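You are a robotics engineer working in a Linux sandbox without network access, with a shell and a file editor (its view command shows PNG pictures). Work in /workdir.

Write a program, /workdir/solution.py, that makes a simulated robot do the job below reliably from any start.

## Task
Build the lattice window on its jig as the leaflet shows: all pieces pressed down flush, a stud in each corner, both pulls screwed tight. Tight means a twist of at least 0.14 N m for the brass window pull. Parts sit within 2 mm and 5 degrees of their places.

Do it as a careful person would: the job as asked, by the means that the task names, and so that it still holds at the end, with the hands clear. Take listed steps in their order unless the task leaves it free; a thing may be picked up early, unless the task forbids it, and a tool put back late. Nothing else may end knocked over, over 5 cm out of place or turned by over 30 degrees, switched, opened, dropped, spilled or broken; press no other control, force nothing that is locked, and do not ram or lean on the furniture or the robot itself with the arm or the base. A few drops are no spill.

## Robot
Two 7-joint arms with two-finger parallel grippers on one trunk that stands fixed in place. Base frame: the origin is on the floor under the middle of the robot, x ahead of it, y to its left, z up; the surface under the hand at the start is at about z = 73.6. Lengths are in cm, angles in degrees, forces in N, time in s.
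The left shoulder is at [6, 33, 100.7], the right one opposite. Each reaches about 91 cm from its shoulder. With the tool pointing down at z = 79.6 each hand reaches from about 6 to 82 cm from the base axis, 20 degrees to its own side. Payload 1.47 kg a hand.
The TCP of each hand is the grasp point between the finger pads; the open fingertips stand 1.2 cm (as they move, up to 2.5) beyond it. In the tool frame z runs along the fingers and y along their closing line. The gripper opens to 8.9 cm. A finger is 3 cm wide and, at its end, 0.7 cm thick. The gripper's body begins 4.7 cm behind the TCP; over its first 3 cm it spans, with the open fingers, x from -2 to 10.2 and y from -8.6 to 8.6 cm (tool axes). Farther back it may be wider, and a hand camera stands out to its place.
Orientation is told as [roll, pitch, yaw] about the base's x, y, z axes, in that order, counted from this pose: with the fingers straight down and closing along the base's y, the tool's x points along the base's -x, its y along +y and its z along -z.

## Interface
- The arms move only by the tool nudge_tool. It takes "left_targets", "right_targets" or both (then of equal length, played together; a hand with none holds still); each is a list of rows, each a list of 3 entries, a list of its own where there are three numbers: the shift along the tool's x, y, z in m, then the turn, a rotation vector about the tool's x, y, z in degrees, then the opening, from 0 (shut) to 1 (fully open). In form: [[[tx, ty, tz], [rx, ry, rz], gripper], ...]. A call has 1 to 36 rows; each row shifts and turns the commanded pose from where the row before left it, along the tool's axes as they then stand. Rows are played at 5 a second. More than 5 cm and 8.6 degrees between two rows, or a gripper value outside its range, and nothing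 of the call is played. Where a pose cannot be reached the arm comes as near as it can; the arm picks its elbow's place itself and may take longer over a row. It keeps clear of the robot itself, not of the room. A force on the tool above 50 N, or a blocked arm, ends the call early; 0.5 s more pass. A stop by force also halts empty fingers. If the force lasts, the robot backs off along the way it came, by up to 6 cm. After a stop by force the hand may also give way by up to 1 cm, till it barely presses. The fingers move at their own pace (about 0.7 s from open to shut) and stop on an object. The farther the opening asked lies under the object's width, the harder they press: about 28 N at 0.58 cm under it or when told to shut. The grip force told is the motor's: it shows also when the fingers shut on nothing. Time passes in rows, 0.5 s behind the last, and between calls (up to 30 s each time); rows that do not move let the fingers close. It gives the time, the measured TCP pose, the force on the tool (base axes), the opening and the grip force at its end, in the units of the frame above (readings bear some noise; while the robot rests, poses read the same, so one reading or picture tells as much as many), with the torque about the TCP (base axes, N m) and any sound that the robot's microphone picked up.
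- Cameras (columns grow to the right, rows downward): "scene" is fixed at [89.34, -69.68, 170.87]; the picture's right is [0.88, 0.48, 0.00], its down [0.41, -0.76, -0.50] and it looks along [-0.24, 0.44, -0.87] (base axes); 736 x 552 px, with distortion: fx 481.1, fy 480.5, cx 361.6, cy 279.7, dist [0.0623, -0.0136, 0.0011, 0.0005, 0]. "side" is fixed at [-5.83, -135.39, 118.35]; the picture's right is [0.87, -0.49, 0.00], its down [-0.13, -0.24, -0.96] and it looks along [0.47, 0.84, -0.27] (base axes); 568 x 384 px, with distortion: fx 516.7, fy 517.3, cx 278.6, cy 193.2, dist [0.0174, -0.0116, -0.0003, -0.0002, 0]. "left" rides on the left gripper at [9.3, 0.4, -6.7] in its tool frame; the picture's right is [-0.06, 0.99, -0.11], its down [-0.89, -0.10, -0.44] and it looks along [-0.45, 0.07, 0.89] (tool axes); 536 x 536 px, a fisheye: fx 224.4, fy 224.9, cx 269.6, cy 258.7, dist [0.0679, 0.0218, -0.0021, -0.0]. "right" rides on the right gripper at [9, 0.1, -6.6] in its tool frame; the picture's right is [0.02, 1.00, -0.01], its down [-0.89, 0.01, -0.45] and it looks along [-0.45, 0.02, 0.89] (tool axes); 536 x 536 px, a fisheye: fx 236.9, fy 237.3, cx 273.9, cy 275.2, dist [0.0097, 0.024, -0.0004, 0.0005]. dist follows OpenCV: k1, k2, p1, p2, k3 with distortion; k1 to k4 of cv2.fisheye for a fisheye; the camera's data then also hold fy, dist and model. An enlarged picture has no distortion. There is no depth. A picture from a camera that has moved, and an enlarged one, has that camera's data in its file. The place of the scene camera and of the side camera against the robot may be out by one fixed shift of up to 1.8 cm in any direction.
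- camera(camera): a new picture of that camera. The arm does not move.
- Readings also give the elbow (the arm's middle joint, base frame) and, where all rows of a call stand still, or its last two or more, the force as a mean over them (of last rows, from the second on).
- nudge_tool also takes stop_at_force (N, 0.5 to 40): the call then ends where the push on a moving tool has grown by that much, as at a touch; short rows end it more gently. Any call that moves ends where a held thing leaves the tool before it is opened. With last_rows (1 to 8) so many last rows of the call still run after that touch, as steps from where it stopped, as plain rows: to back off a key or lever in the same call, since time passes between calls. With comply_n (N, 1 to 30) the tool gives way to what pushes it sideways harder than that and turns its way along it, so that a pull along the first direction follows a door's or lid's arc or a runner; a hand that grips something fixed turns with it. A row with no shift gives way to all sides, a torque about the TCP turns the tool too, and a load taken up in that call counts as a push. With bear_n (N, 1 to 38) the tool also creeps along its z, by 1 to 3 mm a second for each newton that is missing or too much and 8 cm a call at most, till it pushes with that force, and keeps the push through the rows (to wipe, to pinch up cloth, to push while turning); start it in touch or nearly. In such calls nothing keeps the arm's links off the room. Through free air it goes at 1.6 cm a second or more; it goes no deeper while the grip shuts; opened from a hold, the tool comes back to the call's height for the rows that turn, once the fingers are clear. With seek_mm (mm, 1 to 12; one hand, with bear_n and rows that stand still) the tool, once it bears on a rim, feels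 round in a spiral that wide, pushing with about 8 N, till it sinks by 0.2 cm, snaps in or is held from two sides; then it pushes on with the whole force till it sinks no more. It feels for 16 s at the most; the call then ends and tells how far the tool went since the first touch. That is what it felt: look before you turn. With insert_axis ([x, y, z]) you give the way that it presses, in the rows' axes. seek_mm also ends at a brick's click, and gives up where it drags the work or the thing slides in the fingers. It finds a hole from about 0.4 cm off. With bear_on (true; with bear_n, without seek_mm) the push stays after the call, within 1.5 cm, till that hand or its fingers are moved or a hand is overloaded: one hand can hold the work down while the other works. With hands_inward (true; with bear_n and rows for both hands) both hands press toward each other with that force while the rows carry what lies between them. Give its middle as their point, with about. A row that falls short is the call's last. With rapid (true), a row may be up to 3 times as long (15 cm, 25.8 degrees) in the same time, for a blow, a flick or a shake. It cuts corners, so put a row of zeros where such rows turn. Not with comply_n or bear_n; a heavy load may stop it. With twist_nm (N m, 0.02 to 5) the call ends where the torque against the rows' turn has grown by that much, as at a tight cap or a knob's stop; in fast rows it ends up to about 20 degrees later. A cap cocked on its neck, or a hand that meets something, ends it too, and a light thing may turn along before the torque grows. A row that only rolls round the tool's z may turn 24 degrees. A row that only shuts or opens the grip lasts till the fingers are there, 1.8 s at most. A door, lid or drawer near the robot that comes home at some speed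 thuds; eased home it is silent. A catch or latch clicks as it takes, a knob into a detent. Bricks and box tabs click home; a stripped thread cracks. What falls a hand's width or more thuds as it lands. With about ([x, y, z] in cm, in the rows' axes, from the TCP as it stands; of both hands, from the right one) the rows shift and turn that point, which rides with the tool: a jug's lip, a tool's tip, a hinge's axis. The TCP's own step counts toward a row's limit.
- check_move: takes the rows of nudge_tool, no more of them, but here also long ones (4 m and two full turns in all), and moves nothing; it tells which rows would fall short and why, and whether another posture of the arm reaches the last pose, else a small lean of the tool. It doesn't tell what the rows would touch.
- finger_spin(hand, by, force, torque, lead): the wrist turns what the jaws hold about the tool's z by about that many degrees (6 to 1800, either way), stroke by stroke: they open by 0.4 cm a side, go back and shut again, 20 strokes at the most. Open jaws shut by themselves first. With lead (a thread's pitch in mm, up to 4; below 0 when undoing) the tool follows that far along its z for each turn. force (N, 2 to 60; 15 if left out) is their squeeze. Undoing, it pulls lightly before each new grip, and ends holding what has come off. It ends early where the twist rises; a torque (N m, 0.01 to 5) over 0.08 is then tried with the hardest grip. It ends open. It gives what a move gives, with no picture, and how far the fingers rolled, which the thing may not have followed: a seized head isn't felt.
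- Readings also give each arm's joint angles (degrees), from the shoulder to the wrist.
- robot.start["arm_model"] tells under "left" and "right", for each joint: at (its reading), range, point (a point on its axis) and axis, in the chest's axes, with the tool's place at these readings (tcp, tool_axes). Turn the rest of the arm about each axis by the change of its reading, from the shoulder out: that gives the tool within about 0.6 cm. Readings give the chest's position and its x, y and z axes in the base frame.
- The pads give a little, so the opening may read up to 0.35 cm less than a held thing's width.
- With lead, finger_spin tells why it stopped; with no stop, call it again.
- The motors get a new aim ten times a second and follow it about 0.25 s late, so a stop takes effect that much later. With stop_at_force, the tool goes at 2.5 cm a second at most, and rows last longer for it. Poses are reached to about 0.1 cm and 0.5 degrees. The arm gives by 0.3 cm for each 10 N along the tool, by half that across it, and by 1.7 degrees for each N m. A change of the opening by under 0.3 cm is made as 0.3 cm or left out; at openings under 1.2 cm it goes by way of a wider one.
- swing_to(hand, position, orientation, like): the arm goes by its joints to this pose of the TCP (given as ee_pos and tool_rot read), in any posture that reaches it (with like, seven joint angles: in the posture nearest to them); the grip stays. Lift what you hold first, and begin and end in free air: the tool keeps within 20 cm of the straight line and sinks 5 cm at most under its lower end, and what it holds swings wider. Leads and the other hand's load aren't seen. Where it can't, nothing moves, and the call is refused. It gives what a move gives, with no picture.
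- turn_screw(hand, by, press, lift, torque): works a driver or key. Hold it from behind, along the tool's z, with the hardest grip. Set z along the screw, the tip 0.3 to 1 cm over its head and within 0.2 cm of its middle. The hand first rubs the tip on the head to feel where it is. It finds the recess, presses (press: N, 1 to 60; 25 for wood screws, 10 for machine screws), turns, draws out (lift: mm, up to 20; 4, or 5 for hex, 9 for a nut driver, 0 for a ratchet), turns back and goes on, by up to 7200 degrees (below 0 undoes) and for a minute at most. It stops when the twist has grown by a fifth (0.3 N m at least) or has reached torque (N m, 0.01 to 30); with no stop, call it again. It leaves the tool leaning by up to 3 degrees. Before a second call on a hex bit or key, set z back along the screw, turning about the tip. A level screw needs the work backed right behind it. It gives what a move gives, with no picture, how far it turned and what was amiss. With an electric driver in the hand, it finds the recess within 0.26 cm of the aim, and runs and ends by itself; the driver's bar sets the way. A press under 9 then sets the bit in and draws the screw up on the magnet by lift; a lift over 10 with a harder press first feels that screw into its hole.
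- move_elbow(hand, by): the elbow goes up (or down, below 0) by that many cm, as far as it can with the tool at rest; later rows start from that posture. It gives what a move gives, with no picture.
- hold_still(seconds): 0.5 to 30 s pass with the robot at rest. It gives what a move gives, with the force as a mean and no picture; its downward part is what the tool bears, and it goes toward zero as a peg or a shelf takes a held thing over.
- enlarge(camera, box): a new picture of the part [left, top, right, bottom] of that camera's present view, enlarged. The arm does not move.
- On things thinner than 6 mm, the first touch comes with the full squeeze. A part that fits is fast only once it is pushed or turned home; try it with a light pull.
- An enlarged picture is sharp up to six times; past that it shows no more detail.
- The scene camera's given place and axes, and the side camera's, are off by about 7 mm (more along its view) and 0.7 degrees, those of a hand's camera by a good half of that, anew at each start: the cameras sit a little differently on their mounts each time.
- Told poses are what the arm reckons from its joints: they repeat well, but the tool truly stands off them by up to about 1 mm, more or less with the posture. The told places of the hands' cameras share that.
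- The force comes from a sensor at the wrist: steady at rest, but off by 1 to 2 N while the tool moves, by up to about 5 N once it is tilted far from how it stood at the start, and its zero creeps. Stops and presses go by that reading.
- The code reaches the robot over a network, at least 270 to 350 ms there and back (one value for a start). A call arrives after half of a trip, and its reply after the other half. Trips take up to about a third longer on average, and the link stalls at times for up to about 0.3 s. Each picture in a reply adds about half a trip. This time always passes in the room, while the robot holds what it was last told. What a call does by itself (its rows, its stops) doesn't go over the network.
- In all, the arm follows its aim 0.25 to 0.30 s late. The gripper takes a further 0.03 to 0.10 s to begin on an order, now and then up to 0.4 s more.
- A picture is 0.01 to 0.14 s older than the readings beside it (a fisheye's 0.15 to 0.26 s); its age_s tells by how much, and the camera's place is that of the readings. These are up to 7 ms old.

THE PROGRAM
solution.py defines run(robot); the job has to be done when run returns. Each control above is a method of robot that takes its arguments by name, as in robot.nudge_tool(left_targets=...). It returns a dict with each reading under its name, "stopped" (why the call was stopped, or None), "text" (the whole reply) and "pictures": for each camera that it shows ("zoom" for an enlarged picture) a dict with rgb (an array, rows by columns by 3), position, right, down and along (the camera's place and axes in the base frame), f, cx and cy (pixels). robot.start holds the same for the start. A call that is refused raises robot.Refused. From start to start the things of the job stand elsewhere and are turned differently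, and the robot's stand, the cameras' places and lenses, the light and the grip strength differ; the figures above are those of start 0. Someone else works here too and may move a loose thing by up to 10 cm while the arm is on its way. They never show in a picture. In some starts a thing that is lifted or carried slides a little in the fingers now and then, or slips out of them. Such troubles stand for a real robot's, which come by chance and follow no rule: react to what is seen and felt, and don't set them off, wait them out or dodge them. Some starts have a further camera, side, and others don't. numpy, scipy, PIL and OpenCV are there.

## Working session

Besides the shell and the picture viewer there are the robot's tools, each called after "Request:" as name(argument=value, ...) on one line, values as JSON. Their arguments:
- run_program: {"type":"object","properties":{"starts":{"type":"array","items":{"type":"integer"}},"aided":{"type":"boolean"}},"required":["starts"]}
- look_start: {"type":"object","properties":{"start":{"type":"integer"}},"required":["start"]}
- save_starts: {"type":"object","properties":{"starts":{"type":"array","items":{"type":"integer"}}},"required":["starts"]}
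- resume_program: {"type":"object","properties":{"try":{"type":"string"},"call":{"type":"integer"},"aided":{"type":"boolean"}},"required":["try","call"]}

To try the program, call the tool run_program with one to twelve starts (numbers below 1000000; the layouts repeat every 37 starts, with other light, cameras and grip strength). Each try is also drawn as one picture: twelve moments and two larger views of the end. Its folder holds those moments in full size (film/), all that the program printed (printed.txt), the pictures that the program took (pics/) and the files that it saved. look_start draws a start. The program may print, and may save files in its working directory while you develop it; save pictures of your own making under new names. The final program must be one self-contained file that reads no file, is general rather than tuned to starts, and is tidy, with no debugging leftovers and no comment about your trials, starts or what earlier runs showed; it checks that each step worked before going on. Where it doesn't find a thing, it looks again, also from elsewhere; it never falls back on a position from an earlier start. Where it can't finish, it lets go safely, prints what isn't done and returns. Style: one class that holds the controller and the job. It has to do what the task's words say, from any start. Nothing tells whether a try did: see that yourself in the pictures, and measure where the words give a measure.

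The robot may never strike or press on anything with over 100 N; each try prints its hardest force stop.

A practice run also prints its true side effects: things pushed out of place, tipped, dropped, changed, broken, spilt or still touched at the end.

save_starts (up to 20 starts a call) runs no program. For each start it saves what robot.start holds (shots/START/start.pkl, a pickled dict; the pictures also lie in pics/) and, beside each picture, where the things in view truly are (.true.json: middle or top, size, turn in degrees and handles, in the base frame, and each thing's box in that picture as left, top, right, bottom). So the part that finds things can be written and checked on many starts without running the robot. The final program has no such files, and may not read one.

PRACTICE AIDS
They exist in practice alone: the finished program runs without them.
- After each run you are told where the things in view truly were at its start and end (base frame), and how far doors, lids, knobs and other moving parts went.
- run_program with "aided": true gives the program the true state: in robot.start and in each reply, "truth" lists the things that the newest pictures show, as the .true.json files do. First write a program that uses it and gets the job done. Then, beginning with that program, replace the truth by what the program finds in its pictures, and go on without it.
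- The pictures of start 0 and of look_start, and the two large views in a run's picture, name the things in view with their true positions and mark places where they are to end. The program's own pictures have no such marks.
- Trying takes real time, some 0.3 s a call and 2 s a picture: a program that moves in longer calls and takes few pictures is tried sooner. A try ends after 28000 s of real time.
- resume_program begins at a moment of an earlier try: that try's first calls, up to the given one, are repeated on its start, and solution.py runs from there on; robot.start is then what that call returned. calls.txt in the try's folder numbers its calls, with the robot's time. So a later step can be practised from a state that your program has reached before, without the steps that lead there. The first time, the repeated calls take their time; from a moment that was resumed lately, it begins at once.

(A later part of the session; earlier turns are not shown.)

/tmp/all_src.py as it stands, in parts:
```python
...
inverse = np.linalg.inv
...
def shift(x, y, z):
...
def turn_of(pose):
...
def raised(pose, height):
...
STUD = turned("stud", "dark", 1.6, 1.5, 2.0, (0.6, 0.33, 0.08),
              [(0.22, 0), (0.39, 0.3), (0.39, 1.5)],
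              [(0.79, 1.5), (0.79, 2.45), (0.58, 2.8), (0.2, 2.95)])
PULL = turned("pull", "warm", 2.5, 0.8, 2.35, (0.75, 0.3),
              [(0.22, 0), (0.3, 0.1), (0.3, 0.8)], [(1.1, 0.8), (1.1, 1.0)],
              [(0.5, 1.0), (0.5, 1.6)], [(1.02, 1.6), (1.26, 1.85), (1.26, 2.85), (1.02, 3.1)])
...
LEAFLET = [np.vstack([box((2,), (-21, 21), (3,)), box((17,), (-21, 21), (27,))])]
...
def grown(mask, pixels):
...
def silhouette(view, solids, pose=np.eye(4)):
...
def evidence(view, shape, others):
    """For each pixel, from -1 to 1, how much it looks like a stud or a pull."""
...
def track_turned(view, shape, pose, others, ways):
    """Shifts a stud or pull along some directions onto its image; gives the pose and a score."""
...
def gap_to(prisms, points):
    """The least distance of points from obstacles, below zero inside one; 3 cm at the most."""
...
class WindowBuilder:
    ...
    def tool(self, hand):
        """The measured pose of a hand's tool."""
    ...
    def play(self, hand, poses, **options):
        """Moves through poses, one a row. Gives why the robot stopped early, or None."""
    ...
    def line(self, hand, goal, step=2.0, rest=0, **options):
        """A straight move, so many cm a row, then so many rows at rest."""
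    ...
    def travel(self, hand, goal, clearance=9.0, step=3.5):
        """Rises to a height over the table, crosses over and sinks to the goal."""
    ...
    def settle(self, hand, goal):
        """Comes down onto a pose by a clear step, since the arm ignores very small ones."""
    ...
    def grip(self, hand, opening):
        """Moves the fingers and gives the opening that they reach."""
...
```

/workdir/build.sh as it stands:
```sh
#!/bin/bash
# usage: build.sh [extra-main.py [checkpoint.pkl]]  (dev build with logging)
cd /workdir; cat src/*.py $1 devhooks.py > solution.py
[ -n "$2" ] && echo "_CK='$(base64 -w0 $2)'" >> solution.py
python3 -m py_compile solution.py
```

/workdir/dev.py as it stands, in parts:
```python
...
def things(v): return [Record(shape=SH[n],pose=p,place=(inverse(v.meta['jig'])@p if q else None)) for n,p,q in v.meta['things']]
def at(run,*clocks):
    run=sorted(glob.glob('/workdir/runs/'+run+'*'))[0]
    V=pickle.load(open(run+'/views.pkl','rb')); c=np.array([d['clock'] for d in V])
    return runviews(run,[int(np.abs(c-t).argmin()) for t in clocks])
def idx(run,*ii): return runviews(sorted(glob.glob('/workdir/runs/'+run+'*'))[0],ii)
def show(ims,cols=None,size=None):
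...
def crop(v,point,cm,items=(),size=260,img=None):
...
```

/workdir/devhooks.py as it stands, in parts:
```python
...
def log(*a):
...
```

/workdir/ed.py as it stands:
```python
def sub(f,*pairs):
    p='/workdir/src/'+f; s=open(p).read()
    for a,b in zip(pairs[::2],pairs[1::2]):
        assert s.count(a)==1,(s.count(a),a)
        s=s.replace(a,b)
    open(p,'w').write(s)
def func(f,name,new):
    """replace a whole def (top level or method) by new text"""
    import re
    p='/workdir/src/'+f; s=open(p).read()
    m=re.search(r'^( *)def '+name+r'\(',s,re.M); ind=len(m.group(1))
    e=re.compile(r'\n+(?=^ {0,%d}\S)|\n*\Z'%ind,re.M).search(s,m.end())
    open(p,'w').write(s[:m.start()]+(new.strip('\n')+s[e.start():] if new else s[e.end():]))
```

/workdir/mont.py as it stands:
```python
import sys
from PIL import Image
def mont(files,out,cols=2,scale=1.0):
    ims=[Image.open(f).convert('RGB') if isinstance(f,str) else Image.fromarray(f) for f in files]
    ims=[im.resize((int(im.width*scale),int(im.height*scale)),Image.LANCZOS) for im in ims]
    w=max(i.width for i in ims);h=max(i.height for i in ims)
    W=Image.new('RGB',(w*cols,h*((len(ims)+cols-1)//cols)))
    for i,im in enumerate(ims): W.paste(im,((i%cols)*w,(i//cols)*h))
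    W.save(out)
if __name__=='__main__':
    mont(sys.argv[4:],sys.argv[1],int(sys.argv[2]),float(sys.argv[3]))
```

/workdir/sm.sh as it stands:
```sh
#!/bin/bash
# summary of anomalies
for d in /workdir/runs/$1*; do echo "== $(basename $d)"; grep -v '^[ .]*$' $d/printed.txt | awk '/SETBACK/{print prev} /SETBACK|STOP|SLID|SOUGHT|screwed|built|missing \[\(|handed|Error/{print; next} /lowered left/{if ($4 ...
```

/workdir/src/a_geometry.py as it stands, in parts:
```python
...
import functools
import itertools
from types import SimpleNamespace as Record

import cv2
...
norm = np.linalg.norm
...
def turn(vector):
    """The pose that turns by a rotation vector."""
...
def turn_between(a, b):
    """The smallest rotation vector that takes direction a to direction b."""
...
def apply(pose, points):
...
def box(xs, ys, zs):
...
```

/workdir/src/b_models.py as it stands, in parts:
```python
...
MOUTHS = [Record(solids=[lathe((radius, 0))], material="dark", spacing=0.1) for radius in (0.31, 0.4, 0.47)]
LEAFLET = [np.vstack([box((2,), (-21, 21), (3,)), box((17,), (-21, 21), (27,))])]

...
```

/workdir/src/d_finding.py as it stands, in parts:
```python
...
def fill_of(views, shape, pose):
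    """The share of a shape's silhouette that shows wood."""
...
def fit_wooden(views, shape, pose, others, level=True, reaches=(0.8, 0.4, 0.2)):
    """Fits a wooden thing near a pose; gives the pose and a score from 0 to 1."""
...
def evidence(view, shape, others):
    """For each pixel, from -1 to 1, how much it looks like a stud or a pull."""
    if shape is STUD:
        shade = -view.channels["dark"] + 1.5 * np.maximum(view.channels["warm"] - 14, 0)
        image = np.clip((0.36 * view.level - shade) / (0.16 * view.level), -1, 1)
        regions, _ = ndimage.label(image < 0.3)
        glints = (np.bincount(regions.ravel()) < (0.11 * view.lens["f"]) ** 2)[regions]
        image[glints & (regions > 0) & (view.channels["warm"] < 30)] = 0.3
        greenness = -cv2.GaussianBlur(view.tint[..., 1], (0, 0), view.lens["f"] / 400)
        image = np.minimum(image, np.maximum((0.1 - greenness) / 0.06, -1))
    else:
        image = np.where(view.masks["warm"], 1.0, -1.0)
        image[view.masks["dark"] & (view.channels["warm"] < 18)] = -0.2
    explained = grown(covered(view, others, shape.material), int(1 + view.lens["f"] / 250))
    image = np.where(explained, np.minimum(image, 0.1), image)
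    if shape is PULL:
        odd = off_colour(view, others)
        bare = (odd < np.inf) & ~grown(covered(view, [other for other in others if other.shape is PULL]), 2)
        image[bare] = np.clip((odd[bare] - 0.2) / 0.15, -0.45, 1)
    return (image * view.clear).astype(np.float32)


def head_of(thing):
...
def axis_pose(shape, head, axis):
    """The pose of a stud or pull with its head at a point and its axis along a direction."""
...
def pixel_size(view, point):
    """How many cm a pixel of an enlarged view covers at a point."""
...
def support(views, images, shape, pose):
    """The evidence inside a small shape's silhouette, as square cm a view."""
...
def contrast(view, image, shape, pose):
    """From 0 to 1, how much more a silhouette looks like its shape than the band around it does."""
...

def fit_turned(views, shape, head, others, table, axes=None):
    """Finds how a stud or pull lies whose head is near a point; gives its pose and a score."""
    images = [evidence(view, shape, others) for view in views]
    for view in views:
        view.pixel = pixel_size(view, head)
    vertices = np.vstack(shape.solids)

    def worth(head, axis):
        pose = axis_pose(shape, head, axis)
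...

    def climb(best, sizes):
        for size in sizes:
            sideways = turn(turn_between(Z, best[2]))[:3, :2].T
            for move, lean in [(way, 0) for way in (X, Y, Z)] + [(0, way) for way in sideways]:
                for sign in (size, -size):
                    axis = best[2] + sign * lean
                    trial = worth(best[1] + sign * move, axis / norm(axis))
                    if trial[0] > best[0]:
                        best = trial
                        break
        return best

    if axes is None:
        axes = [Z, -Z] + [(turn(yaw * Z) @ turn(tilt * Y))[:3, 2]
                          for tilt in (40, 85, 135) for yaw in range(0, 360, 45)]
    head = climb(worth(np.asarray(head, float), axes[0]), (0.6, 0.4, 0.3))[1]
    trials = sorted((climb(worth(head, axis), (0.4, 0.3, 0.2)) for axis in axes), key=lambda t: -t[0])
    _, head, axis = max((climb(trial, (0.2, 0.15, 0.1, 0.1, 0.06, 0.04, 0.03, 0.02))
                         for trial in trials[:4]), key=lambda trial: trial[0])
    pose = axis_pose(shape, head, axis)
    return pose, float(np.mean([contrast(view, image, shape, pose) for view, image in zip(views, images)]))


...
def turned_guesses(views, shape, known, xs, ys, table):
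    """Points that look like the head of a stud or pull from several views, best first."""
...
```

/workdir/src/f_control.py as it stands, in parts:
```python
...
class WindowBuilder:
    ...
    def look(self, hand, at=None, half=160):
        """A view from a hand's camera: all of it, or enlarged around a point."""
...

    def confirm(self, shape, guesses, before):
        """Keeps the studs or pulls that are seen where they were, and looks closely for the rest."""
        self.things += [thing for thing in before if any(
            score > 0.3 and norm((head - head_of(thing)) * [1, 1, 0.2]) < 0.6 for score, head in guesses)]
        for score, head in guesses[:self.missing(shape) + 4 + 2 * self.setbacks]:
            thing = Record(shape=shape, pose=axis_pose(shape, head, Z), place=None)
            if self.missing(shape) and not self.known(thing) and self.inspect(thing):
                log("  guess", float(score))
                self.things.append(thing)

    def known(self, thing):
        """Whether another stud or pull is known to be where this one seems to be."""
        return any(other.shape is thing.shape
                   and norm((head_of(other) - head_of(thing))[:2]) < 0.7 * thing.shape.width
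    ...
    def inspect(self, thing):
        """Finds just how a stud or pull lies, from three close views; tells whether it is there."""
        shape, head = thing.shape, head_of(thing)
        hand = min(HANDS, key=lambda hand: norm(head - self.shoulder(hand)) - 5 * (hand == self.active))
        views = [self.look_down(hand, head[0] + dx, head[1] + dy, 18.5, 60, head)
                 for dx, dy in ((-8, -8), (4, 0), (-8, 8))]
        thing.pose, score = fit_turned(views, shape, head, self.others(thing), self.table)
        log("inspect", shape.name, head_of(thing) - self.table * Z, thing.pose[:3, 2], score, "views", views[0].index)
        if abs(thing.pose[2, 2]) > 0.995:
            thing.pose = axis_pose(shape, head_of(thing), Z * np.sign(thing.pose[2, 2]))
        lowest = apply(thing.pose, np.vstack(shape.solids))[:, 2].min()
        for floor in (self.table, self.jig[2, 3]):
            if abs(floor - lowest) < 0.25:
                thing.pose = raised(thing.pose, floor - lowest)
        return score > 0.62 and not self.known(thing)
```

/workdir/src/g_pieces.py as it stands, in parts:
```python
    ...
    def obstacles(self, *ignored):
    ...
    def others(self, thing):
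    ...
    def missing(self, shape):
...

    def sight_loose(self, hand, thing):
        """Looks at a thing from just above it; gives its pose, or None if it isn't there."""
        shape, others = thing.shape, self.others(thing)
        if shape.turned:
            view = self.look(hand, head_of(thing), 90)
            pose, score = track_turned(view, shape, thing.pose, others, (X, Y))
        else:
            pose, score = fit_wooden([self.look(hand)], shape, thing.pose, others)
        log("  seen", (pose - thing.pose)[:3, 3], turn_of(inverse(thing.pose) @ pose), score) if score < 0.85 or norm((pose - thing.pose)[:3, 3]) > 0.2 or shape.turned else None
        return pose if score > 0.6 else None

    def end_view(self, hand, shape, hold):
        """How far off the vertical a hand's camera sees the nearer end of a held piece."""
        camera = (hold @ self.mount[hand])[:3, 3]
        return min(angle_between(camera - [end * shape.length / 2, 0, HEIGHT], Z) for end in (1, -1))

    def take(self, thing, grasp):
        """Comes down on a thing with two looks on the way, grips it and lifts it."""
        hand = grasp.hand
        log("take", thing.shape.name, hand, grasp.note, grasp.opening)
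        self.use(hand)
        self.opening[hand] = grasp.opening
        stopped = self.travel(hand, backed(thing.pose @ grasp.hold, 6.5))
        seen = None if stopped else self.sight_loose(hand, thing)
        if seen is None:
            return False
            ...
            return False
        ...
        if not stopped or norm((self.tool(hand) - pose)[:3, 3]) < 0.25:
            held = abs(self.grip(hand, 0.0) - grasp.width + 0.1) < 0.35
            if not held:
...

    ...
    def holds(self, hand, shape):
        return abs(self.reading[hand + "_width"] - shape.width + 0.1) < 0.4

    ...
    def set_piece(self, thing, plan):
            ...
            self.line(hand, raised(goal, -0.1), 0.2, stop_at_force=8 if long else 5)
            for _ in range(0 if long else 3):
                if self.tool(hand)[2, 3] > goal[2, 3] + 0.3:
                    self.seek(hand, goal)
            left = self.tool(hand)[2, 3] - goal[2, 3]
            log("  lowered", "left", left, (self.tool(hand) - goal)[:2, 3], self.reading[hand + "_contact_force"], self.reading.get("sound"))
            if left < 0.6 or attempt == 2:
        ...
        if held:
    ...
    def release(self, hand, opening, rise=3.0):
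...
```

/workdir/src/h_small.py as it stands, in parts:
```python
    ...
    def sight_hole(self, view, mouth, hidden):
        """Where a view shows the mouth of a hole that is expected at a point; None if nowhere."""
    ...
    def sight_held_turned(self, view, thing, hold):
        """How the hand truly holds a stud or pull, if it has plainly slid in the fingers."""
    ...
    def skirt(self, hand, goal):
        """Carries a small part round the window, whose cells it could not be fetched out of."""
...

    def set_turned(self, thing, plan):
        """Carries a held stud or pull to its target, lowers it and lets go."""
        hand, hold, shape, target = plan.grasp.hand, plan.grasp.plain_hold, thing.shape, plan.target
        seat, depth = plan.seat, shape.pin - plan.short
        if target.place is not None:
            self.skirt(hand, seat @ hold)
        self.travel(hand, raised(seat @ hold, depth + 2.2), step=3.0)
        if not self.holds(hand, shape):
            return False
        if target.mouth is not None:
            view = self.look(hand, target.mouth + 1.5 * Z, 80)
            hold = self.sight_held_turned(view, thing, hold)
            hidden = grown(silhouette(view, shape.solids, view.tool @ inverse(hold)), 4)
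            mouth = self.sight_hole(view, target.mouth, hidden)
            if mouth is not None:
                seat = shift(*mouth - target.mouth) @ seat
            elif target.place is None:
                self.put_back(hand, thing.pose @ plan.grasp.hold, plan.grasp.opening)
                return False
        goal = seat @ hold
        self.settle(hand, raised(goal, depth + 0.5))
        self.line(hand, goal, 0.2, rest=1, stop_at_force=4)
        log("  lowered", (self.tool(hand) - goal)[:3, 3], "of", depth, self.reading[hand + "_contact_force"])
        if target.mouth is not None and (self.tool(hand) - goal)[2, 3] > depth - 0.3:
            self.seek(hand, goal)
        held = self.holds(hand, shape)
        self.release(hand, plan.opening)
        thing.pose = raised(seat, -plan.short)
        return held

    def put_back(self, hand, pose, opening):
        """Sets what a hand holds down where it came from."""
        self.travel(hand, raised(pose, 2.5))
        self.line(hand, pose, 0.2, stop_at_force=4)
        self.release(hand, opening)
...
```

View /workdir/m1.png

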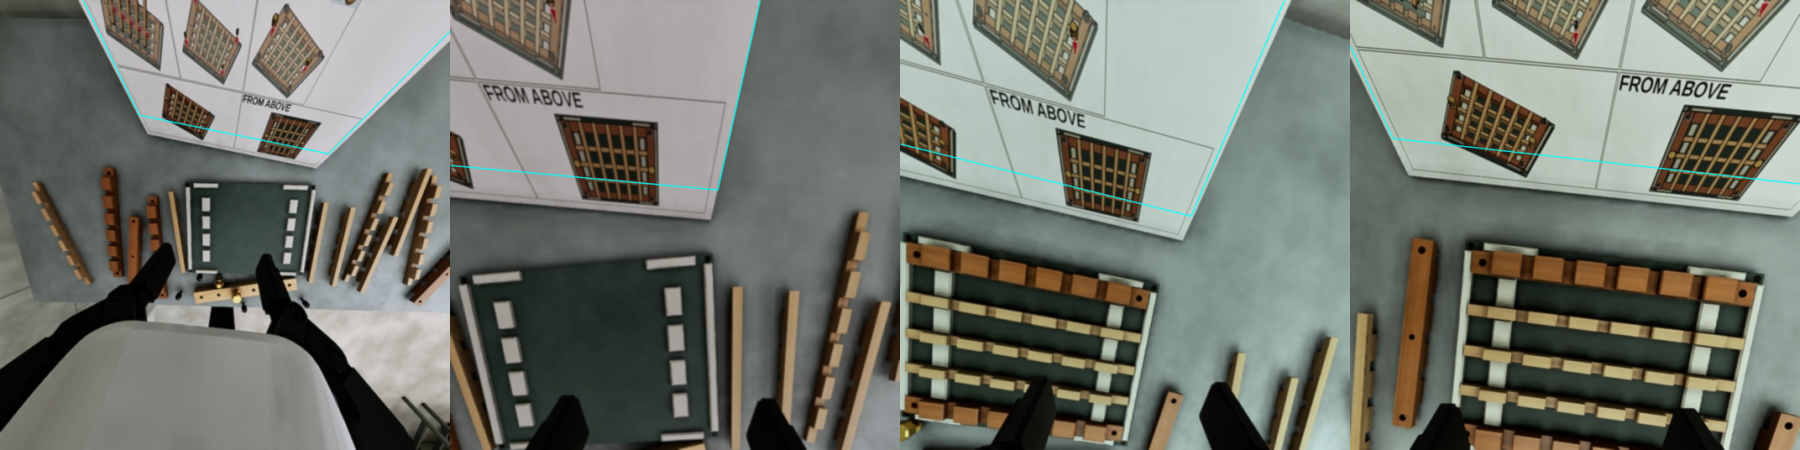

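```bash
cd /workdir && python3 - <<'E'
from ed import *
sub('b_models.py','box((2,), (-21, 21), (3,))','box((0.4,), (-21, 21), (0.6,))')
sub('d_finding.py','''    def climb(best, sizes):
        for size in sizes:
            sideways = turn(turn_between(Z, best[2]))[:3, :2].T
''','''    def climb(best, sizes, leaning=True):
        for size in sizes:
            sideways = turn(turn_between(Z, best[2]))[:3, :2].T if leaning else ()
''','''    if axes is None:
        axes = [Z, -Z] + [(turn(yaw * Z) @ turn(tilt * Y))[:3, 2]
                          for tilt in (40, 85, 135) for yaw in range(0, 360, 45)]
    head = climb(worth(np.asarray(head, float), axes[0]), (0.6, 0.4, 0.3))[1]
    trials = sorted((climb(worth(head, axis), (0.4, 0.3, 0.2)) for axis in axes), key=lambda t: -t[0])
    _, head, axis = max((climb(trial, (0.2, 0.15, 0.1, 0.1, 0.06, 0.04, 0.03, 0.02))
                         for trial in trials[:4]), key=lambda trial: trial[0])
    pose = axis_pose(shape, head, axis)
''','''    axes = [Z, -Z] + [(turn(yaw * Z) @ turn(tilt * Y))[:3, 2]
                      for tilt in (40, 85, 135) for yaw in range(0, 360, 45)]
    fine, value = (0.2, 0.15, 0.1, 0.1, 0.06, 0.04, 0.03, 0.02), operator.itemgetter(0)
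    head = climb(worth(head, Z), (0.6, 0.4, 0.3))[1]
    trials = sorted((climb(worth(head, axis), (0.4, 0.3, 0.2)) for axis in axes), key=value)
    leaning = max((climb(trial, fine) for trial in trials[-4:]), key=value)
    standing = max((climb(worth(leaning[1], axis), fine, False) for axis in (Z, -Z)), key=value)
    pose = axis_pose(shape, *(standing if standing[0] > 0.965 * leaning[0] else leaning)[1:])
''','def fit_turned(views, shape, head, others, table, axes=None):','def fit_turned(views, shape, head, others, table):')
sub('a_geometry.py','import itertools\n','import itertools\nimport operator\n')
func('f_control.py','confirm','''
    def confirm(self, shape, guesses, before):
        """Keeps the studs or pulls that are seen where they were, and looks closely for the rest."""
        for thing in before:
            if any(score > 0.3 and norm((head - head_of(thing)) * [1, 1, 0.2]) < 0.6 for score, head in guesses):
                self.things.append(thing)
        guesses = sorted(guesses + [(0.4, head_of(thing)) for thing in before], key=lambda guess: -guess[0])
        for score, head in guesses[:self.missing(shape) + 2 * len(before) + 2 + 2 * self.setbacks]:
            thing = Record(shape=shape, pose=axis_pose(shape, head, Z), place=None)
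            if self.missing(shape) and self.plausible(thing, 2.5) and self.inspect(thing):
                log("  guess", float(score))
                self.things.append(thing)
''')
func('f_control.py','known','''
    def plausible(self, thing, leeway):
        """Whether a stud or pull rests on something, and is not one that is already known."""
        points = apply(thing.pose, np.vstack(thing.shape.solids))
        resting = min(points[:, 2].min() - self.table, gap_to(self.obstacles(thing), points)) < leeway
        return resting and all(norm((head_of(other) - head_of(thing))[:2]) > 0.7 * thing.shape.width
                               for other in self.others(thing) if other.shape is thing.shape)
''')
sub('f_control.py','''        if abs(thing.pose[2, 2]) > 0.995:
            thing.pose = axis_pose(shape, head_of(thing), Z * np.sign(thing.pose[2, 2]))
''','','return score > 0.62 and not self.known(thing)','return score > 0.7 - 0.01 * self.setbacks and self.plausible(thing, 0.8)')
sub('g_pieces.py','''            pose, score = fit_wooden([self.look(hand)], shape, thing.pose, others)
''','''            views = [self.look(hand)]
            pose, score = fit_wooden(views, shape, thing.pose, others)
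            if score <= 0.6 and self.setbacks and fill_of(views, shape, thing.pose) > 0.95:
                return thing.pose
''')
E
grep -h -B4 -A1 "SETBACK" runs/016_start1/printed.txt | cut -c1-150
```

```text
[445]   lowered left 0.0 [-0.03 -0.02] [0.1, 0.7, 0.9] None
[462] plan short frame piece 0.28 [  0.  -13.8   0. ] 0
[462] take short frame piece right (-2.3, 0, 0, 1.05, 0.5) 4.0
[471]   seen [-0.36 -0.67 -0.01] [ 0.04  0.   -1.06] 0.35
[471] SETBACK 1 
[503]   wood short frame piece [69.41  7.45 74.92] 170.32 [0.81]
--
[1003]   press right [-9.8  13.8   3.25] pitch 0.0 proud -0.12 [-0.4, -0.4, 1.4] None
[1004] move stud 5.67 from [ 50.9  -12.27  76.87] [-0.1  -0.09  0.99] to [77.57 -1.03 76.8 ] [0. 0. 1.] 0.44 3.3
[1004] take stud right (315, 20, -0.9, 0.6, 0.26) 2.4
[1014]   seen [-0.14 -0.07  0.  ] [-0.  0.  0.] 0.6
[1014] SETBACK 1 
[1059] inspect pull [88.32 -4.41  5.5 ] [ 0.05  0.26 -0.97] 0.32 views 117
--
[1120] survey missing [] views 107
[1120] move stud 6.91 from [ 50.84 -12.29  76.87] [-0.1  -0.01  0.99] to [77.57 -1.03 76.48] [0. 0. 1.] 0.12 3.3
[1120] take stud right (0, -40, 0.9, 0.08, 0.26) 3.3
[1130]   seen [0.5 0.4 0. ] [-0. -0. -0.] 0.37
[1130] SETBACK 2 
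[1176] inspect pull [88.33 -4.41  5.5 ] [ 0.03  0.3  -0.95] 0.32 views 149
```

```bash
cd /workdir && cat > t5.py <<'E'
from dev import *
ims=[];ev=[]
for v in at('016_start1',1014,1130)+idx('016_start1',32,33,34):
    T=things(at('016_start1',1014)[0]); s=[t for t in T if t.shape is STUD and abs(head_of(t)[0]-50.9)<1.5][0]
    o=[t for t in things(v) if not(t.shape is STUD and norm(head_of(t)-head_of(s))<1.5)]
    ims.append(crop(v,head_of(s),4,[(STUD.solids,s.pose)],size=260))
    e=evidence(v,STUD,o); ev.append(crop(v,head_of(s),4,size=260,img=np.dstack([e*127+128]*3)))
    print(track_turned(v,STUD,axis_pose(STUD,head_of(s),Z),o,(X,Y))[1])
show(ims+ev,5)
E
python3 t5.py; grep -h "" runs/016_start1/printed.txt | awk '{t=substr($1,2)+0} t>1240' | cut -c1-150 | head -30
```

```text
0.6250642013353878
0.3370881782945736
0.9446140849540293
0.564117239338026
0.9170722275211792
[1248] inspect stud [ 50.87 -12.27   2.05] [-0.09 -0.06  0.99] 0.79 views 170
[1248]   guess 0.54
[1248] survey missing [] views 139
[1248] move stud 7.15 from [ 50.87 -12.27  76.87] [-0.09 -0.06  0.99] to [77.57 -1.03 76.54] [0. 0. 1.] 0.19 3.3
[1248] take stud right (330, 20, -0.9, 0.33, 0.22) 2.15
[1256]   seen [-0.1   0.03  0.  ] [ 0. -0.  0.] 0.69
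[1265]   seen [0.1 0.1 0. ] [ 0. -0.  0.] 0.66
[1269]   closed  1.63 [ 0.02  0.01 -0.02]
[1277]   in hand [ 0.08  0.02 -0.01] [-0.17 -4.3  -0.  ] 0.95
[1277]   hole [ 0.01 -0.04  0.  ] 1.0 view 175
[1283]   lowered [-0.01  0.03  0.37] of 1.31 [0.3, 0.8, 1.0]
[1291]   press right [ 9.8  13.8   3.25] pitch 30.0 proud -0.14 [0.7, 0.3, 1.0] None
[1293] move pull 0.28 from [54.46  2.98 77.21] [0. 0. 1.] to [ 64.46 -27.23  77.06] [0. 0. 1.] 0 4.2
[1293] take pull right (150, 0, 0, 0.75, 0.5) 4.2
[1299]   seen [-0.01  0.02  0.  ] [0. 0. 0.] 0.96
[1305]   seen [-0.05  0.04  0.  ] [0. 0. 0.] 0.95
[1310]   closed  2.66 [-0.02  0.02  0.  ]
[1318]   in hand [-0.15  0.02  0.05] [-0.12  2.9   0.  ] 0.54
[1318]   hole [ 0.06 -0.04  0.  ] 1.0 view 178
[1323]   lowered [0.02 0.02 0.66] of 0.8 [0.0, 0.2, 0.2]
[1331]   STOP stopped in row 2 (right hand): it sank and bears again, or is held from two sides; the com [ 64.38 -27.27   6.64]
[1331]   SOUGHT [-0.14  0.    0.34] stopped in row 2 (right hand): it sank and bears again, or is held from two sides; the commanded pose is now the m
[1334] screw right 0.0 180
```

View /workdir/m1.png

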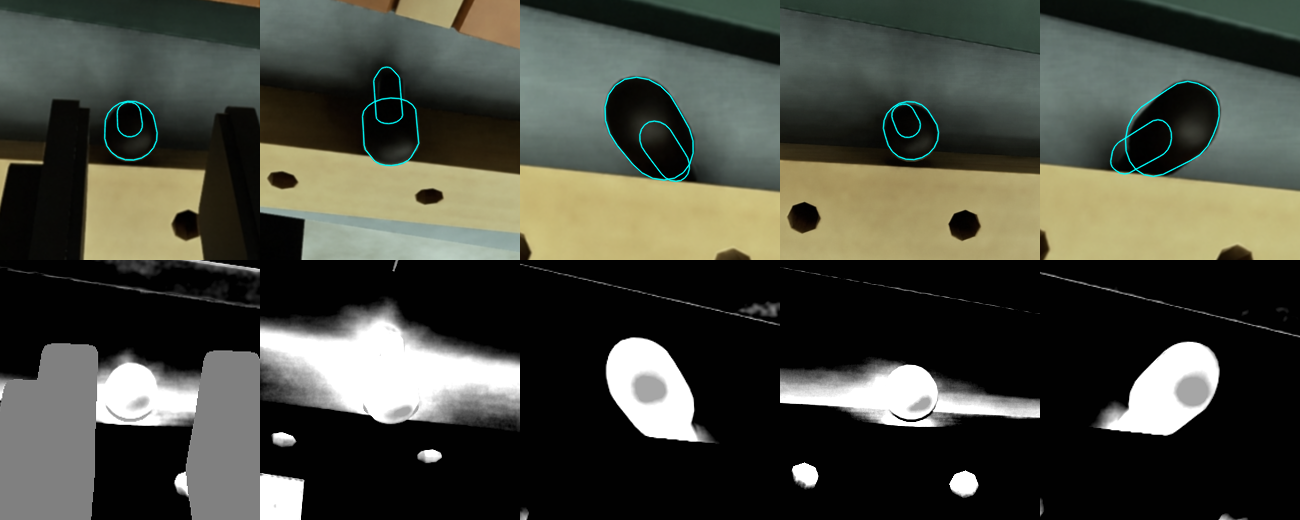

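```bash
cd /workdir && python3 - <<'E'
from ed import *
sub('d_finding.py','(odd[bare] - 0.2) / 0.15, -0.45, 1)','(odd[bare] - 0.2) / 0.15, -1, 1)')
func('d_finding.py','track_turned','''
def track_turned(view, image, shape, pose):
    """Shifts a stud or pull sideways onto its evidence; gives the pose and a score."""
    view.pixel = pixel_size(view, pose[:3, 3])
    for size, way in itertools.product((0.2, 0.2, 0.1, 0.05, 0.025, 0.012), (X, Y)):
        pose = max((shift(*sign * size * way) @ pose for sign in (0, 1, -1)),
                   key=lambda trial: support([view], [image], shape, trial))
    return pose, contrast(view, image, shape, pose)
''')
func('g_pieces.py','sight_loose','''
    def sight_loose(self, hand, thing):
        """Looks at a thing from just above it; gives its pose, or None if it isn't there."""
        shape, others = thing.shape, self.others(thing)
        if shape.turned:
            view = self.look(hand, head_of(thing), 90)
            image = evidence(view, shape, others)
            pose, score = track_turned(view, image, shape, thing.pose)
            sharp = score > 0.8
            filled = (image[silhouette(view, shape.solids, thing.pose)] > -0.5).mean() > 0.85
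        else:
            view = self.look(hand)
            pose, score = fit_wooden([view], shape, thing.pose, others)
            sharp = score > 0.6
            filled = self.setbacks and fill_of([view], shape, thing.pose) > 0.95
        log("  seen", (pose - thing.pose)[:3, 3], turn_of(inverse(thing.pose) @ pose), score, filled) if score < 0.85 or norm((pose - thing.pose)[:3, 3]) > 0.2 else None
        return pose if sharp else thing.pose if filled else None
''')
E
cat > t5.py <<'E'
from dev import *
for run,i0 in (('016_start13',46),('016_start13',170),('016_start1/',57),('016_start1/',107)):
    vs=idx(run,*range(i0,i0+10)); m=vs[0].meta
    for v in vs: v.clear&=~silhouette(v,LEAFLET,m['leaflet'])
    T=things(idx(run,i0+10)[0]); x,y=m['jig'][:2,3]
    area = (min(x - 30, 34), x + 38), (y - 78, y + 75)
    for sh in (PULL,STUD):
        g=turned_guesses(vs,sh,[t for t in T if not t.shape.turned or t.place is not None],*area,m['table'])
        print(run,i0,sh.name,' '.join(f"{s:.2f}{np.round(h-m['table']*Z,1)}" for s,h in g[:7]))
vs=idx('016_start13',41,42,43); o=[t for t in things(vs[0]) if not t.shape.turned]
vs=idx('016_start13',23,24,25)
for h in ([51.7,0.1,76.9],):
    p,s=fit_turned(vs,PULL,np.array(h),things(idx('016_start13',30)[0]),73.02); print(apply(p,2.35*Z),p[:3,2],s)
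vs=idx('016_start13',198,199,200)
for h in ([78,-11,77],[77,-10,76]):
    p,s=fit_turned(vs,PULL,np.array(h,float),things(vs[0]),73.02); print(apply(p,2.35*Z),p[:3,2],s)
E
sed -i "s#'/workdir/runs/'+run+'\*'#'/workdir/runs/'+run.rstrip('/')+'*'#g" dev.py; python3 t5.py | tr -s ' '; python3 t6.py 016 | tr -s ' ' | grep -E "v38|v41"
```

```text
016_start13 46 pull 0.54[52. 0.7 2.6] 0.53[53.8 5.1 0.8] 0.36[75.4 35.5 1.4] 0.29[ 73.2 -60.3 1.4] 0.28[71. 35.3 1.4] 0.27[74.2 24.7 0.8] 0.25[66.4 35.1 1.4]
016_start13 46 stud 0.58[46.6 -2.9 2. ] 0.58[55. 10.7 2. ] 0.55[48.4 16.3 2. ] 0.51[ 50.2 -20.5 2. ] 0.44[52.2 7.1 1.4] 0.40[ 68.6 -57.1 0.8] 0.38[ 60.2 -53.5 0.8]
016_start13 170 pull 0.53[52. 0.8 2.6] 0.52[53.8 5.2 0.8] 0.17[52.8 2.6 5.6] 0.15[77.8 14. 2.6] 0.14[ 80.4 -13.2 3.2]
016_start13 170 stud 0.64[ 80.6 -13.2 4.4] 0.45[52.2 7.2 1.4] 0.39[53.6 2.6 1.4] 0.38[61.6 -4.4 2.6] 0.38[66.6 -8.4 2.6] 0.38[56.6 -7.6 1.4] 0.36[60.8 4.2 2.6]
016_start1/ 57 pull 0.66[54.6 2.9 2.6] 0.62[48.6 1.1 2.6] 0.27[76.6 -6.1 3.2] 0.23[59.6 9.1 2. ] 0.23[ 56.2 -12.7 3.2] 0.22[ 75.2 -14.9 3.2] 0.22[56.6 -1.3 5.6]
016_start1/ 57 stud 0.64[47.6 7.1 2. ] 0.63[49. 11.1 2. ] 0.62[ 54.2 -47.5 2. ] 0.57[ 50.8 -12.1 2. ] 0.33[ 50.2 -14.3 5. ] 0.33[50.4 1.1 0.8] 0.30[37.4 11.3 3.8]
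016_start1/ 107 pull 0.66[54.6 2.9 2.6] 0.62[48.6 1.1 2.6] 0.14[ 54.8 -26.1 3.2] 0.14[57. -0.9 5.6]
016_start1/ 107 stud 0.56[ 50.8 -11.9 1.4] 0.35[ 62.2 -20.3 3.2] 0.34[ 57.6 -19.7 3.2] 0.33[ 50.4 -13.3 3.8] 0.32[ 58. -15.7 3.2] 0.31[ 62.6 -16.1 3.2] 0.30[ 58.4 -11.3 3.2]
[49.99 -2.3 77.73] [0.34 0.91 0.22] 0.31297887820294207
[ 74.4 -10.5 76.36] [ 0. 0. -1.] 0.3333333333333333
[74.91 -8.46 76.44] [-0.12 0.92 0.39] 0.3333333333333333
start1 v38 pull [48.27 0.82 3.86] was[0.02 0.01 1. ] 0.99 now [0. 0. 1.] 0.90 w 5.30 up 1.000
start13 v41 pull [51.55 0.04 3.82] was[ 0.3 -0.94 0.18] 0.98 now [0. 0. 1.] 0.86 w 5.35 up 1.000
```

```bash
cd /workdir && python3 - <<'E'
from ed import *
func('h_small.py','set_turned','''
    def set_turned(self, thing, plan):
        """Carries a held stud or pull to its target and lets go; puts it back if it won't go in."""
        hand, hold, shape, target = plan.grasp.hand, plan.grasp.plain_hold, thing.shape, plan.target
        seat, depth = plan.seat, shape.pin - plan.short
        if target.place is not None:
            self.skirt(hand, seat @ hold)
        self.travel(hand, raised(seat @ hold, depth + 2.2), step=3.0)
        if not self.holds(hand, shape):
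            return False
        if target.mouth is not None:
            view = self.look(hand, target.mouth + 1.5 * Z, 80)
            hold = self.sight_held_turned(view, thing, hold)
            hidden = grown(silhouette(view, shape.solids, view.tool @ inverse(hold)), 4)
            mouth = self.sight_hole(view, target.mouth, hidden)
            if mouth is not None:
                seat = shift(*mouth - target.mouth) @ seat
        goal = seat @ hold
        self.settle(hand, raised(goal, depth + 0.5))
        self.line(hand, goal, 0.2, rest=1, stop_at_force=4)
        log("  lowered", (self.tool(hand) - goal)[:3, 3], "of", depth, self.reading[hand + "_contact_force"])
        if target.mouth is not None and self.seek(hand, goal, min(0.55, depth - 0.2)) > depth - 0.2:
            self.put_back(hand, thing.pose @ plan.grasp.hold, plan.grasp.opening)
            return False
        held = self.holds(hand, shape)
        self.release(hand, plan.opening)
        thing.pose = raised(seat, -plan.short)
        return held
''')
func('g_pieces.py','seek','''
    def seek(self, hand, goal, enough):
        """Bears down and feels round until a held part sinks in; gives the height left to the goal."""
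        for _ in range(3):
            if (self.tool(hand) - goal)[2, 3] > enough:
                before = (self.tool(hand) - goal)[:3, 3] # log
                self.play(hand, [self.aim[hand]] * 2, bear_n=8, seek_mm=5, insert_axis=(-goal[2, :3]).tolist())
                self.aim[hand] = self.tool(hand)
                log("  SOUGHT", before, (self.tool(hand) - goal)[:3, 3], (self.reading["stopped"] or "")[30:60])
        return (self.tool(hand) - goal)[2, 3]
''')
sub('g_pieces.py','''            for _ in range(0 if long else 3):
                if self.tool(hand)[2, 3] > goal[2, 3] + 0.3:
                    self.seek(hand, goal)
            left = self.tool(hand)[2, 3] - goal[2, 3]
''','''            left = (self.tool(hand) - goal)[2, 3] if long else self.seek(hand, goal, 0.3)
''')
sub('h_small.py','''        self.travel(hand, raised(pose, 2.5))
        self.line(hand, pose, 0.2, stop_at_force=4)''','''        log("PUT BACK")
        self.skirt(hand, pose)
        self.travel(hand, raised(pose, 2.5))
        self.line(hand, pose, 0.2, stop_at_force=4)''')
sub('g_pieces.py','''            held = abs(self.grip(hand, 0.0) - grasp.width + 0.1) < 0.35''','''            held = abs(self.grip(hand, 0.0) - grasp.width + 0.05) < 0.38''')
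sub('g_pieces.py','''- shape.width + 0.1) < 0.4''','''- shape.width + 0.05) < 0.45''')
E
sed -i 's/SETBACK|STOP|SLID/SETBACK|PUT|STOP|SLID/' sm.sh; ./build.sh
```

```text
(no output)
```

Request:
run_program(starts=[1,2,13])

```text
start 1: the program ran to its end; ended at 1735 s after 850 calls; force stops 0; side effects: none; picture: runs/019_start1/film.png
truly, at the start (base frame, cm): long frame piece middle [59.4, -38.2, 75.7], turned 173.0 degrees; long frame piece middle [65.4, 33.7, 75.7], turned -6.0 degrees; long lattice bar middle [56.3, -60.6, 75.7], turned 174.0 degrees; long lattice bar middle [77.0, 16.4, 75.7], turned -11.0 degrees; long lattice bar middle [63.2, 23.7, 75.7], turned -8.0 degrees; short frame piece middle [69.4, 7.5, 75.7], turned -10.0 degrees; short frame piece middle [56.7, -33.1, 75.7], turned 168.0 degrees; short lattice bar middle [56.6, -43.7, 75.7], turned -1.0 degrees; short lattice bar middle [53.2, -69.2, 75.7], turned -155.0 degrees; short lattice bar middle [53.3, -52.3, 75.7], turned -2.0 degrees; short lattice bar middle [59.7, -56.9, 75.7], turned -4.0 degrees; short lattice bar middle [61.2, 14.8, 75.7], turned 172.0 degrees; iron corner stud middle [49.0, 11.2, 76.3], turned -31.0 degrees; iron corner stud middle [47.6, 7.2, 76.3], turned -138.0 degrees; iron corner stud middle [50.9, -12.3, 76.3], turned -134.0 degrees; iron corner stud middle [54.1, -47.5, 76.3], turned -127.0 degrees
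truly, at the end (base frame, cm): long frame piece middle [75.9, -14.7, 76.9], turned -97.0 degrees; long frame piece middle [56.4, -12.3, 76.9], turned -97.0 degrees; long lattice bar middle [70.7, -14.1, 76.9], turned -97.0 degrees; long lattice bar middle [66.2, -13.6, 76.9], turned -97.0 degrees; long lattice bar middle [61.6, -13.0, 76.9], turned -97.0 degrees; short frame piece middle [67.9, 0.2, 76.9], turned -7.0 degrees; short frame piece middle [64.5, -27.2, 76.9], turned 173.0 degrees; short lattice bar middle [66.7, -9.2, 76.9], turned -7.0 degrees; short lattice bar middle [65.1, -22.3, 76.9], turned 173.0 degrees; short lattice bar middle [66.2, -13.5, 76.9], turned -7.0 degrees; short lattice bar middle [65.6, -17.9, 76.9], turned -7.0 degrees; short lattice bar middle [67.2, -4.8, 76.9], turned 173.0 degrees; iron corner stud middle [54.7, -26.0, 77.7], turned -70.0 degrees; iron corner stud middle [74.2, -28.4, 77.7], turned -176.0 degrees; iron corner stud middle [77.6, -1.0, 77.7], turned -107.0 degrees; iron corner stud middle [58.1, 1.4, 77.7], turned -70.0 degrees
 5, 0, 0.75, 0.5) 4.2
[1338]   seen [0.12 0.   0.  ] [0. 0. 0.] 0.74 True
[1346]   seen [0.08 0.   0.  ] [0. 0. 0.] 0.76 True
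[1351]   closed  2.66 [ 0.03 -0.04 -0.02]
[1355]   in hand [0.02 0.   0.02] [-0.04  0.37  0.  ] 0.42
[1355]   hole [ 0.01 -0.03  0.  ] 0.95 view 170
[1363]   lowered [-0.03  0.02  0.49] of 0.8 [-0.1, -0.1, 0.7]
[1366] screw left 0.0 180
[1507]   screwed 1088.7 0.4
[1514]   press left [ 0.  13.8  4.1] pitch 0.0 proud 0.02 [-0.5, 0.6, 1.4] None
[1515] move pull 0.22 from [54.43  2.98 77.2 ] [0. 0. 1.] to [ 64.46 -27.26  77.05] [0. 0. 1.] 0 4.2
[1515] take pull right (165, 0, 0, 0.75, 0.44) 4.2
[1539]   closed  2.63 [ 0.02 -0.03  0.03]
[1547]   in hand [-0.02  0.02  0.03] [-0.17 -0.26 -0.  ] 0.54
[1547]   hole [ 0.01 -0.03 -0.  ] 1.0 view 173
[1555]   lowered [ 0.01 -0.01  0.5 ] of 0.8 [0.3, -0.1, 0.6]
[1558] screw right 0.0 180
[1718]   screwed 1097.71 0.27
[1725]   press right [  0.  -13.8   4.1] pitch 0.0 proud 0.01 [-0.4, -0.8, 1.7] None
The window is built.
                                                                                                                                                                                                                                                                                                                                                                                                                                                                                                                                                                                                                                                                                                                                                                                                                                                                                                                                                                                                                                                                                                                                                                                                                                                                                                                                                                                                                                                                                                                                                            .

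start 2: the program ran to its end; ended at 1432 s after 675 calls; force stops 0; side effects: none; picture: runs/019_start2/film.png
truly, at the start (base frame, cm): long frame piece middle [62.2, 19.2, 73.9], turned -6.0 degrees; long frame piece middle [59.0, 26.4, 73.9], turned 4.0 degrees; long lattice bar middle [60.3, 30.8, 73.9], turned 3.0 degrees; long lattice bar middle [58.8, -32.0, 73.9], turned 174.0 degrees; long lattice bar middle [65.1, 41.7, 73.9], turned -7.0 degrees; short frame piece middle [55.9, -19.9, 73.9], turned 6.0 degrees; short frame piece middle [60.9, -25.8, 73.9], turned -1.0 degrees; short lattice bar middle [57.0, 35.4, 73.9], turned 176.0 degrees; short lattice bar middle [67.5, -37.4, 73.9], turned 9.0 degrees; short lattice bar middle [54.2, -54.0, 73.9], turned -178.0 degrees; short lattice bar middle [67.8, -43.0, 73.9], turned -4.0 degrees; short lattice bar middle [65.6, -47.1, 73.9], turned 0.0 degrees; iron corner stud middle [48.6, 2.4, 74.5], turned 49.0 degrees; iron corner stud middle [46.2, 15.7, 74.5], turned -1.0 degrees; iron corner stud middle [48.9, -12.2, 74.5], turned 6.0 degrees; iron corner stud middle [41.0, 25.2, 74.5], turned -61.0 degrees
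truly, at the end (base frame, cm): long frame piece middle [72.0, -0.4, 75.1], turned -88.0 degrees; long frame piece middle [52.4, -1.2, 75.1], turned -88.0 degrees; long lattice bar middle [62.2, -0.8, 75.1], turned -88.0 degrees; long lattice bar middle [57.6, -1.0, 75.1], turned -88.0 degrees; long lattice bar middle [66.8, -0.7, 75.1], turned -88.0 degrees; short frame piece middle [61.7, 13.0, 75.1], turned -178.0 degrees; short frame piece middle [62.7, -14.6, 75.1], turned 2.0 degrees; short lattice bar middle [61.8, 8.0, 75.1], turned -178.0 degrees; short lattice bar middle [62.0, 3.6, 75.1], turned 2.0 degrees; short lattice bar middle [62.5, -9.6, 75.1], turned -178.0 degrees; short lattice bar middle [62.2, -0.8, 75.1], turned 2.0 degrees; short lattice bar middle [62.3, -5.2, 75.1], turned 2.0 degrees; iron corner stud middle [52.9, -15.0, 75.9], turned 101.0 degrees; iron corner stud middle [51.9, 12.6, 75.9], turned 29.0 degrees; iron corner stud middle [71.5, 13.3, 75.9], turned -33.0 degrees; iron corner stud middle [72.5, -14.2, 75.9], turned -134.0 degrees
d 0.01 [0.3, -0.8, 0.7] None
[1133] move pull 20.68 from [ 45.32 -26.51  73.78] [ 0.  0. -1.] to [63.67 20.14 75.13] [-0.96  0.   -0.28] 0.07 4.2
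[1133] take pull left (195, -130, -0.9, 0.3, 0.34) 4.2
[1155]   closed  2.64 [ 0.01 -0.05 -0.05]
[1170]   lowered [-0.03  0.04 -0.04] of 0.73 [-0.2, -0.5, -0.5]
[1182] inspect pull [61.83 20.3   1.33] [-1.   -0.03  0.02] 0.95 views 88
[1182] move pull 4.19 from [61.83 20.3  74.3 ] [-1.   -0.03  0.02] to [61.64 12.91 75.25] [0. 0. 1.] 0.02 4.2
[1182] take pull right (0, -55, 0, 0.3, 0.45) 4.2
[1209]   closed  2.49 [ 0.03 -0.07  0.04]
[1217]   in hand [-0.09  0.02  0.03] [-0.07  0.87  0.  ] 0.4
[1217]   hole [ 0.34 -0.06  0.  ] 0.9 view 93
[1227]   lowered [ 0.05 -0.04  0.82] of 0.78 [2.4, 1.1, 2.5]
[1238]   SOUGHT [ 0.05 -0.04  0.82] [-0.38  0.22  0.42]  it sank and bears again, or i
[1242] screw right 10.0 90
[1414]   screwed 1100.64 0.35
[1421]   press right [ 0.  13.8  4.1] pitch 10.0 proud 0.02 [0.6, -0.5, 0.7] None
The window is built.
                                                                                                                                                                                                                                                                                                                                                                                                                                                                                                                                                                                                                                                                                                                                                                                                                                                                                                                                                                                                                                                                                                                                                                                                                                                                                                                                                                                                                                                                                                                                                            .

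start 13: the program ran to its end; ended at 994 s after 501 calls; force stops 0; side effects: none; picture: runs/019_start13/film.png
truly, at the start (base frame, cm): long frame piece middle [66.4, 35.4, 73.9], turned 2.0 degrees; long frame piece middle [60.8, 22.8, 73.9], turned 5.0 degrees; long lattice bar middle [73.5, -47.0, 73.9], turned -171.0 degrees; long lattice bar middle [72.7, -32.4, 73.9], turned 175.0 degrees; long lattice bar middle [61.9, 49.5, 73.9], turned 22.0 degrees; short frame piece middle [63.7, -56.4, 73.9], turned -23.0 degrees; short frame piece middle [58.9, 29.6, 73.9], turned -3.0 degrees; short lattice bar middle [67.4, -26.5, 73.9], turned 3.0 degrees; short lattice bar middle [66.3, -36.4, 73.9], turned -5.0 degrees; short lattice bar middle [78.2, -41.0, 73.9], turned -1.0 degrees; short lattice bar middle [66.4, 17.6, 73.9], turned 11.0 degrees; short lattice bar middle [67.9, -19.7, 73.9], turned -177.0 degrees; iron corner stud middle [46.6, -2.9, 74.5], turned -34.0 degrees; iron corner stud middle [55.0, 10.8, 74.5], turned 98.0 degrees; iron corner stud middle [48.4, 16.4, 74.5], turned 93.0 degrees; iron corner stud middle [50.2, -20.2, 74.5], turned -16.0 degrees
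truly, at the end (base frame, cm): long frame piece middle [78.9, 0.1, 75.1], turned -85.0 degrees; long frame piece middle [59.5, -1.7, 75.1], turned -85.0 degrees; long lattice bar middle [64.6, -1.2, 75.1], turned -85.0 degrees; long lattice bar middle [69.2, -0.8, 75.1], turned -85.0 degrees; long lattice bar middle [61.0, 50.9, 73.6], turned 21.0 degrees; short frame piece middle [63.7, -56.4, 73.9], turned -23.0 degrees; short frame piece middle [58.9, 29.6, 73.9], turned -3.0 degrees; short lattice bar middle [67.4, -26.5, 73.9], turned 3.0 degrees; short lattice bar middle [66.3, -36.4, 73.9], turned -5.0 degrees; short lattice bar middle [78.2, -41.0, 73.9], turned -1.0 degrees; short lattice bar middle [66.4, 17.6, 73.9], turned 11.0 degrees; short lattice bar middle [67.9, -19.7, 73.9], turned -177.0 degrees; iron corner stud middle [46.6, -2.9, 74.5], turned -34.0 degrees; iron corner stud middle [55.0, 10.8, 74.5], turned 98.0 degrees; iron corner stud middle [48.4, 16.4, 74.5], turned 93.0 degrees; iron corner stud middle [50.2, -20.2, 74.5], turned -16.0 degrees
3.06] 179.3 [0.83]
[894]   wood short lattice bar [ 68.   -19.73  73.11] 3.29 [0.75]
[894]   wood short frame piece [ 63.77 -56.63  73.07] 156.48 [0.68]
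[909] inspect pull [51.69  0.09  3.85] [0. 0. 1.] 0.85 views 164
[909]   guess 0.56
[909] survey missing [] views 154
[909] plan long lattice bar 2.09 [4.6  0.   0.07] 7
[909] take long lattice bar left (6.6, 180, 0, 1.35, 0.49) 2.8
[919]   seen [-0.12 -0.17  0.  ] [-0.01  0.   -0.14] 0.55 False
[919] SETBACK 9 
[956]   wood short lattice bar [ 67.99 -19.72  73.11] 3.27 [0.78]
[956]   wood short frame piece [ 63.76 -56.61  73.08] 156.66 [0.68]
[972] inspect pull [51.68  0.11  3.81] [0. 0. 1.] 0.83 views 178
[972]   guess 0.54
[972] survey missing [] views 168
[972] plan long lattice bar 3.12 [4.6 0.  0. ] 0
[972] take long lattice bar left (11.0, 180, 0, 1.35, 0.48) 2.8
[984]   seen [-0.51 -0.32  0.01] [-0.01  0.01 -0.15] 0.59 False
Not built in: 1 x long lattice bar, 2 x short frame piece, 5 x short lattice bar, 4 x stud, 2 x pull.
                                                                                                                                                                                                                                                                                                                                                                                                                                                                                                                                                                                                                                                                                                                                                                                                                                                                                                                                                                                                                                                                                                                                                                                                                                                                                                                                                                                                                                                                                                                                                            .
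```

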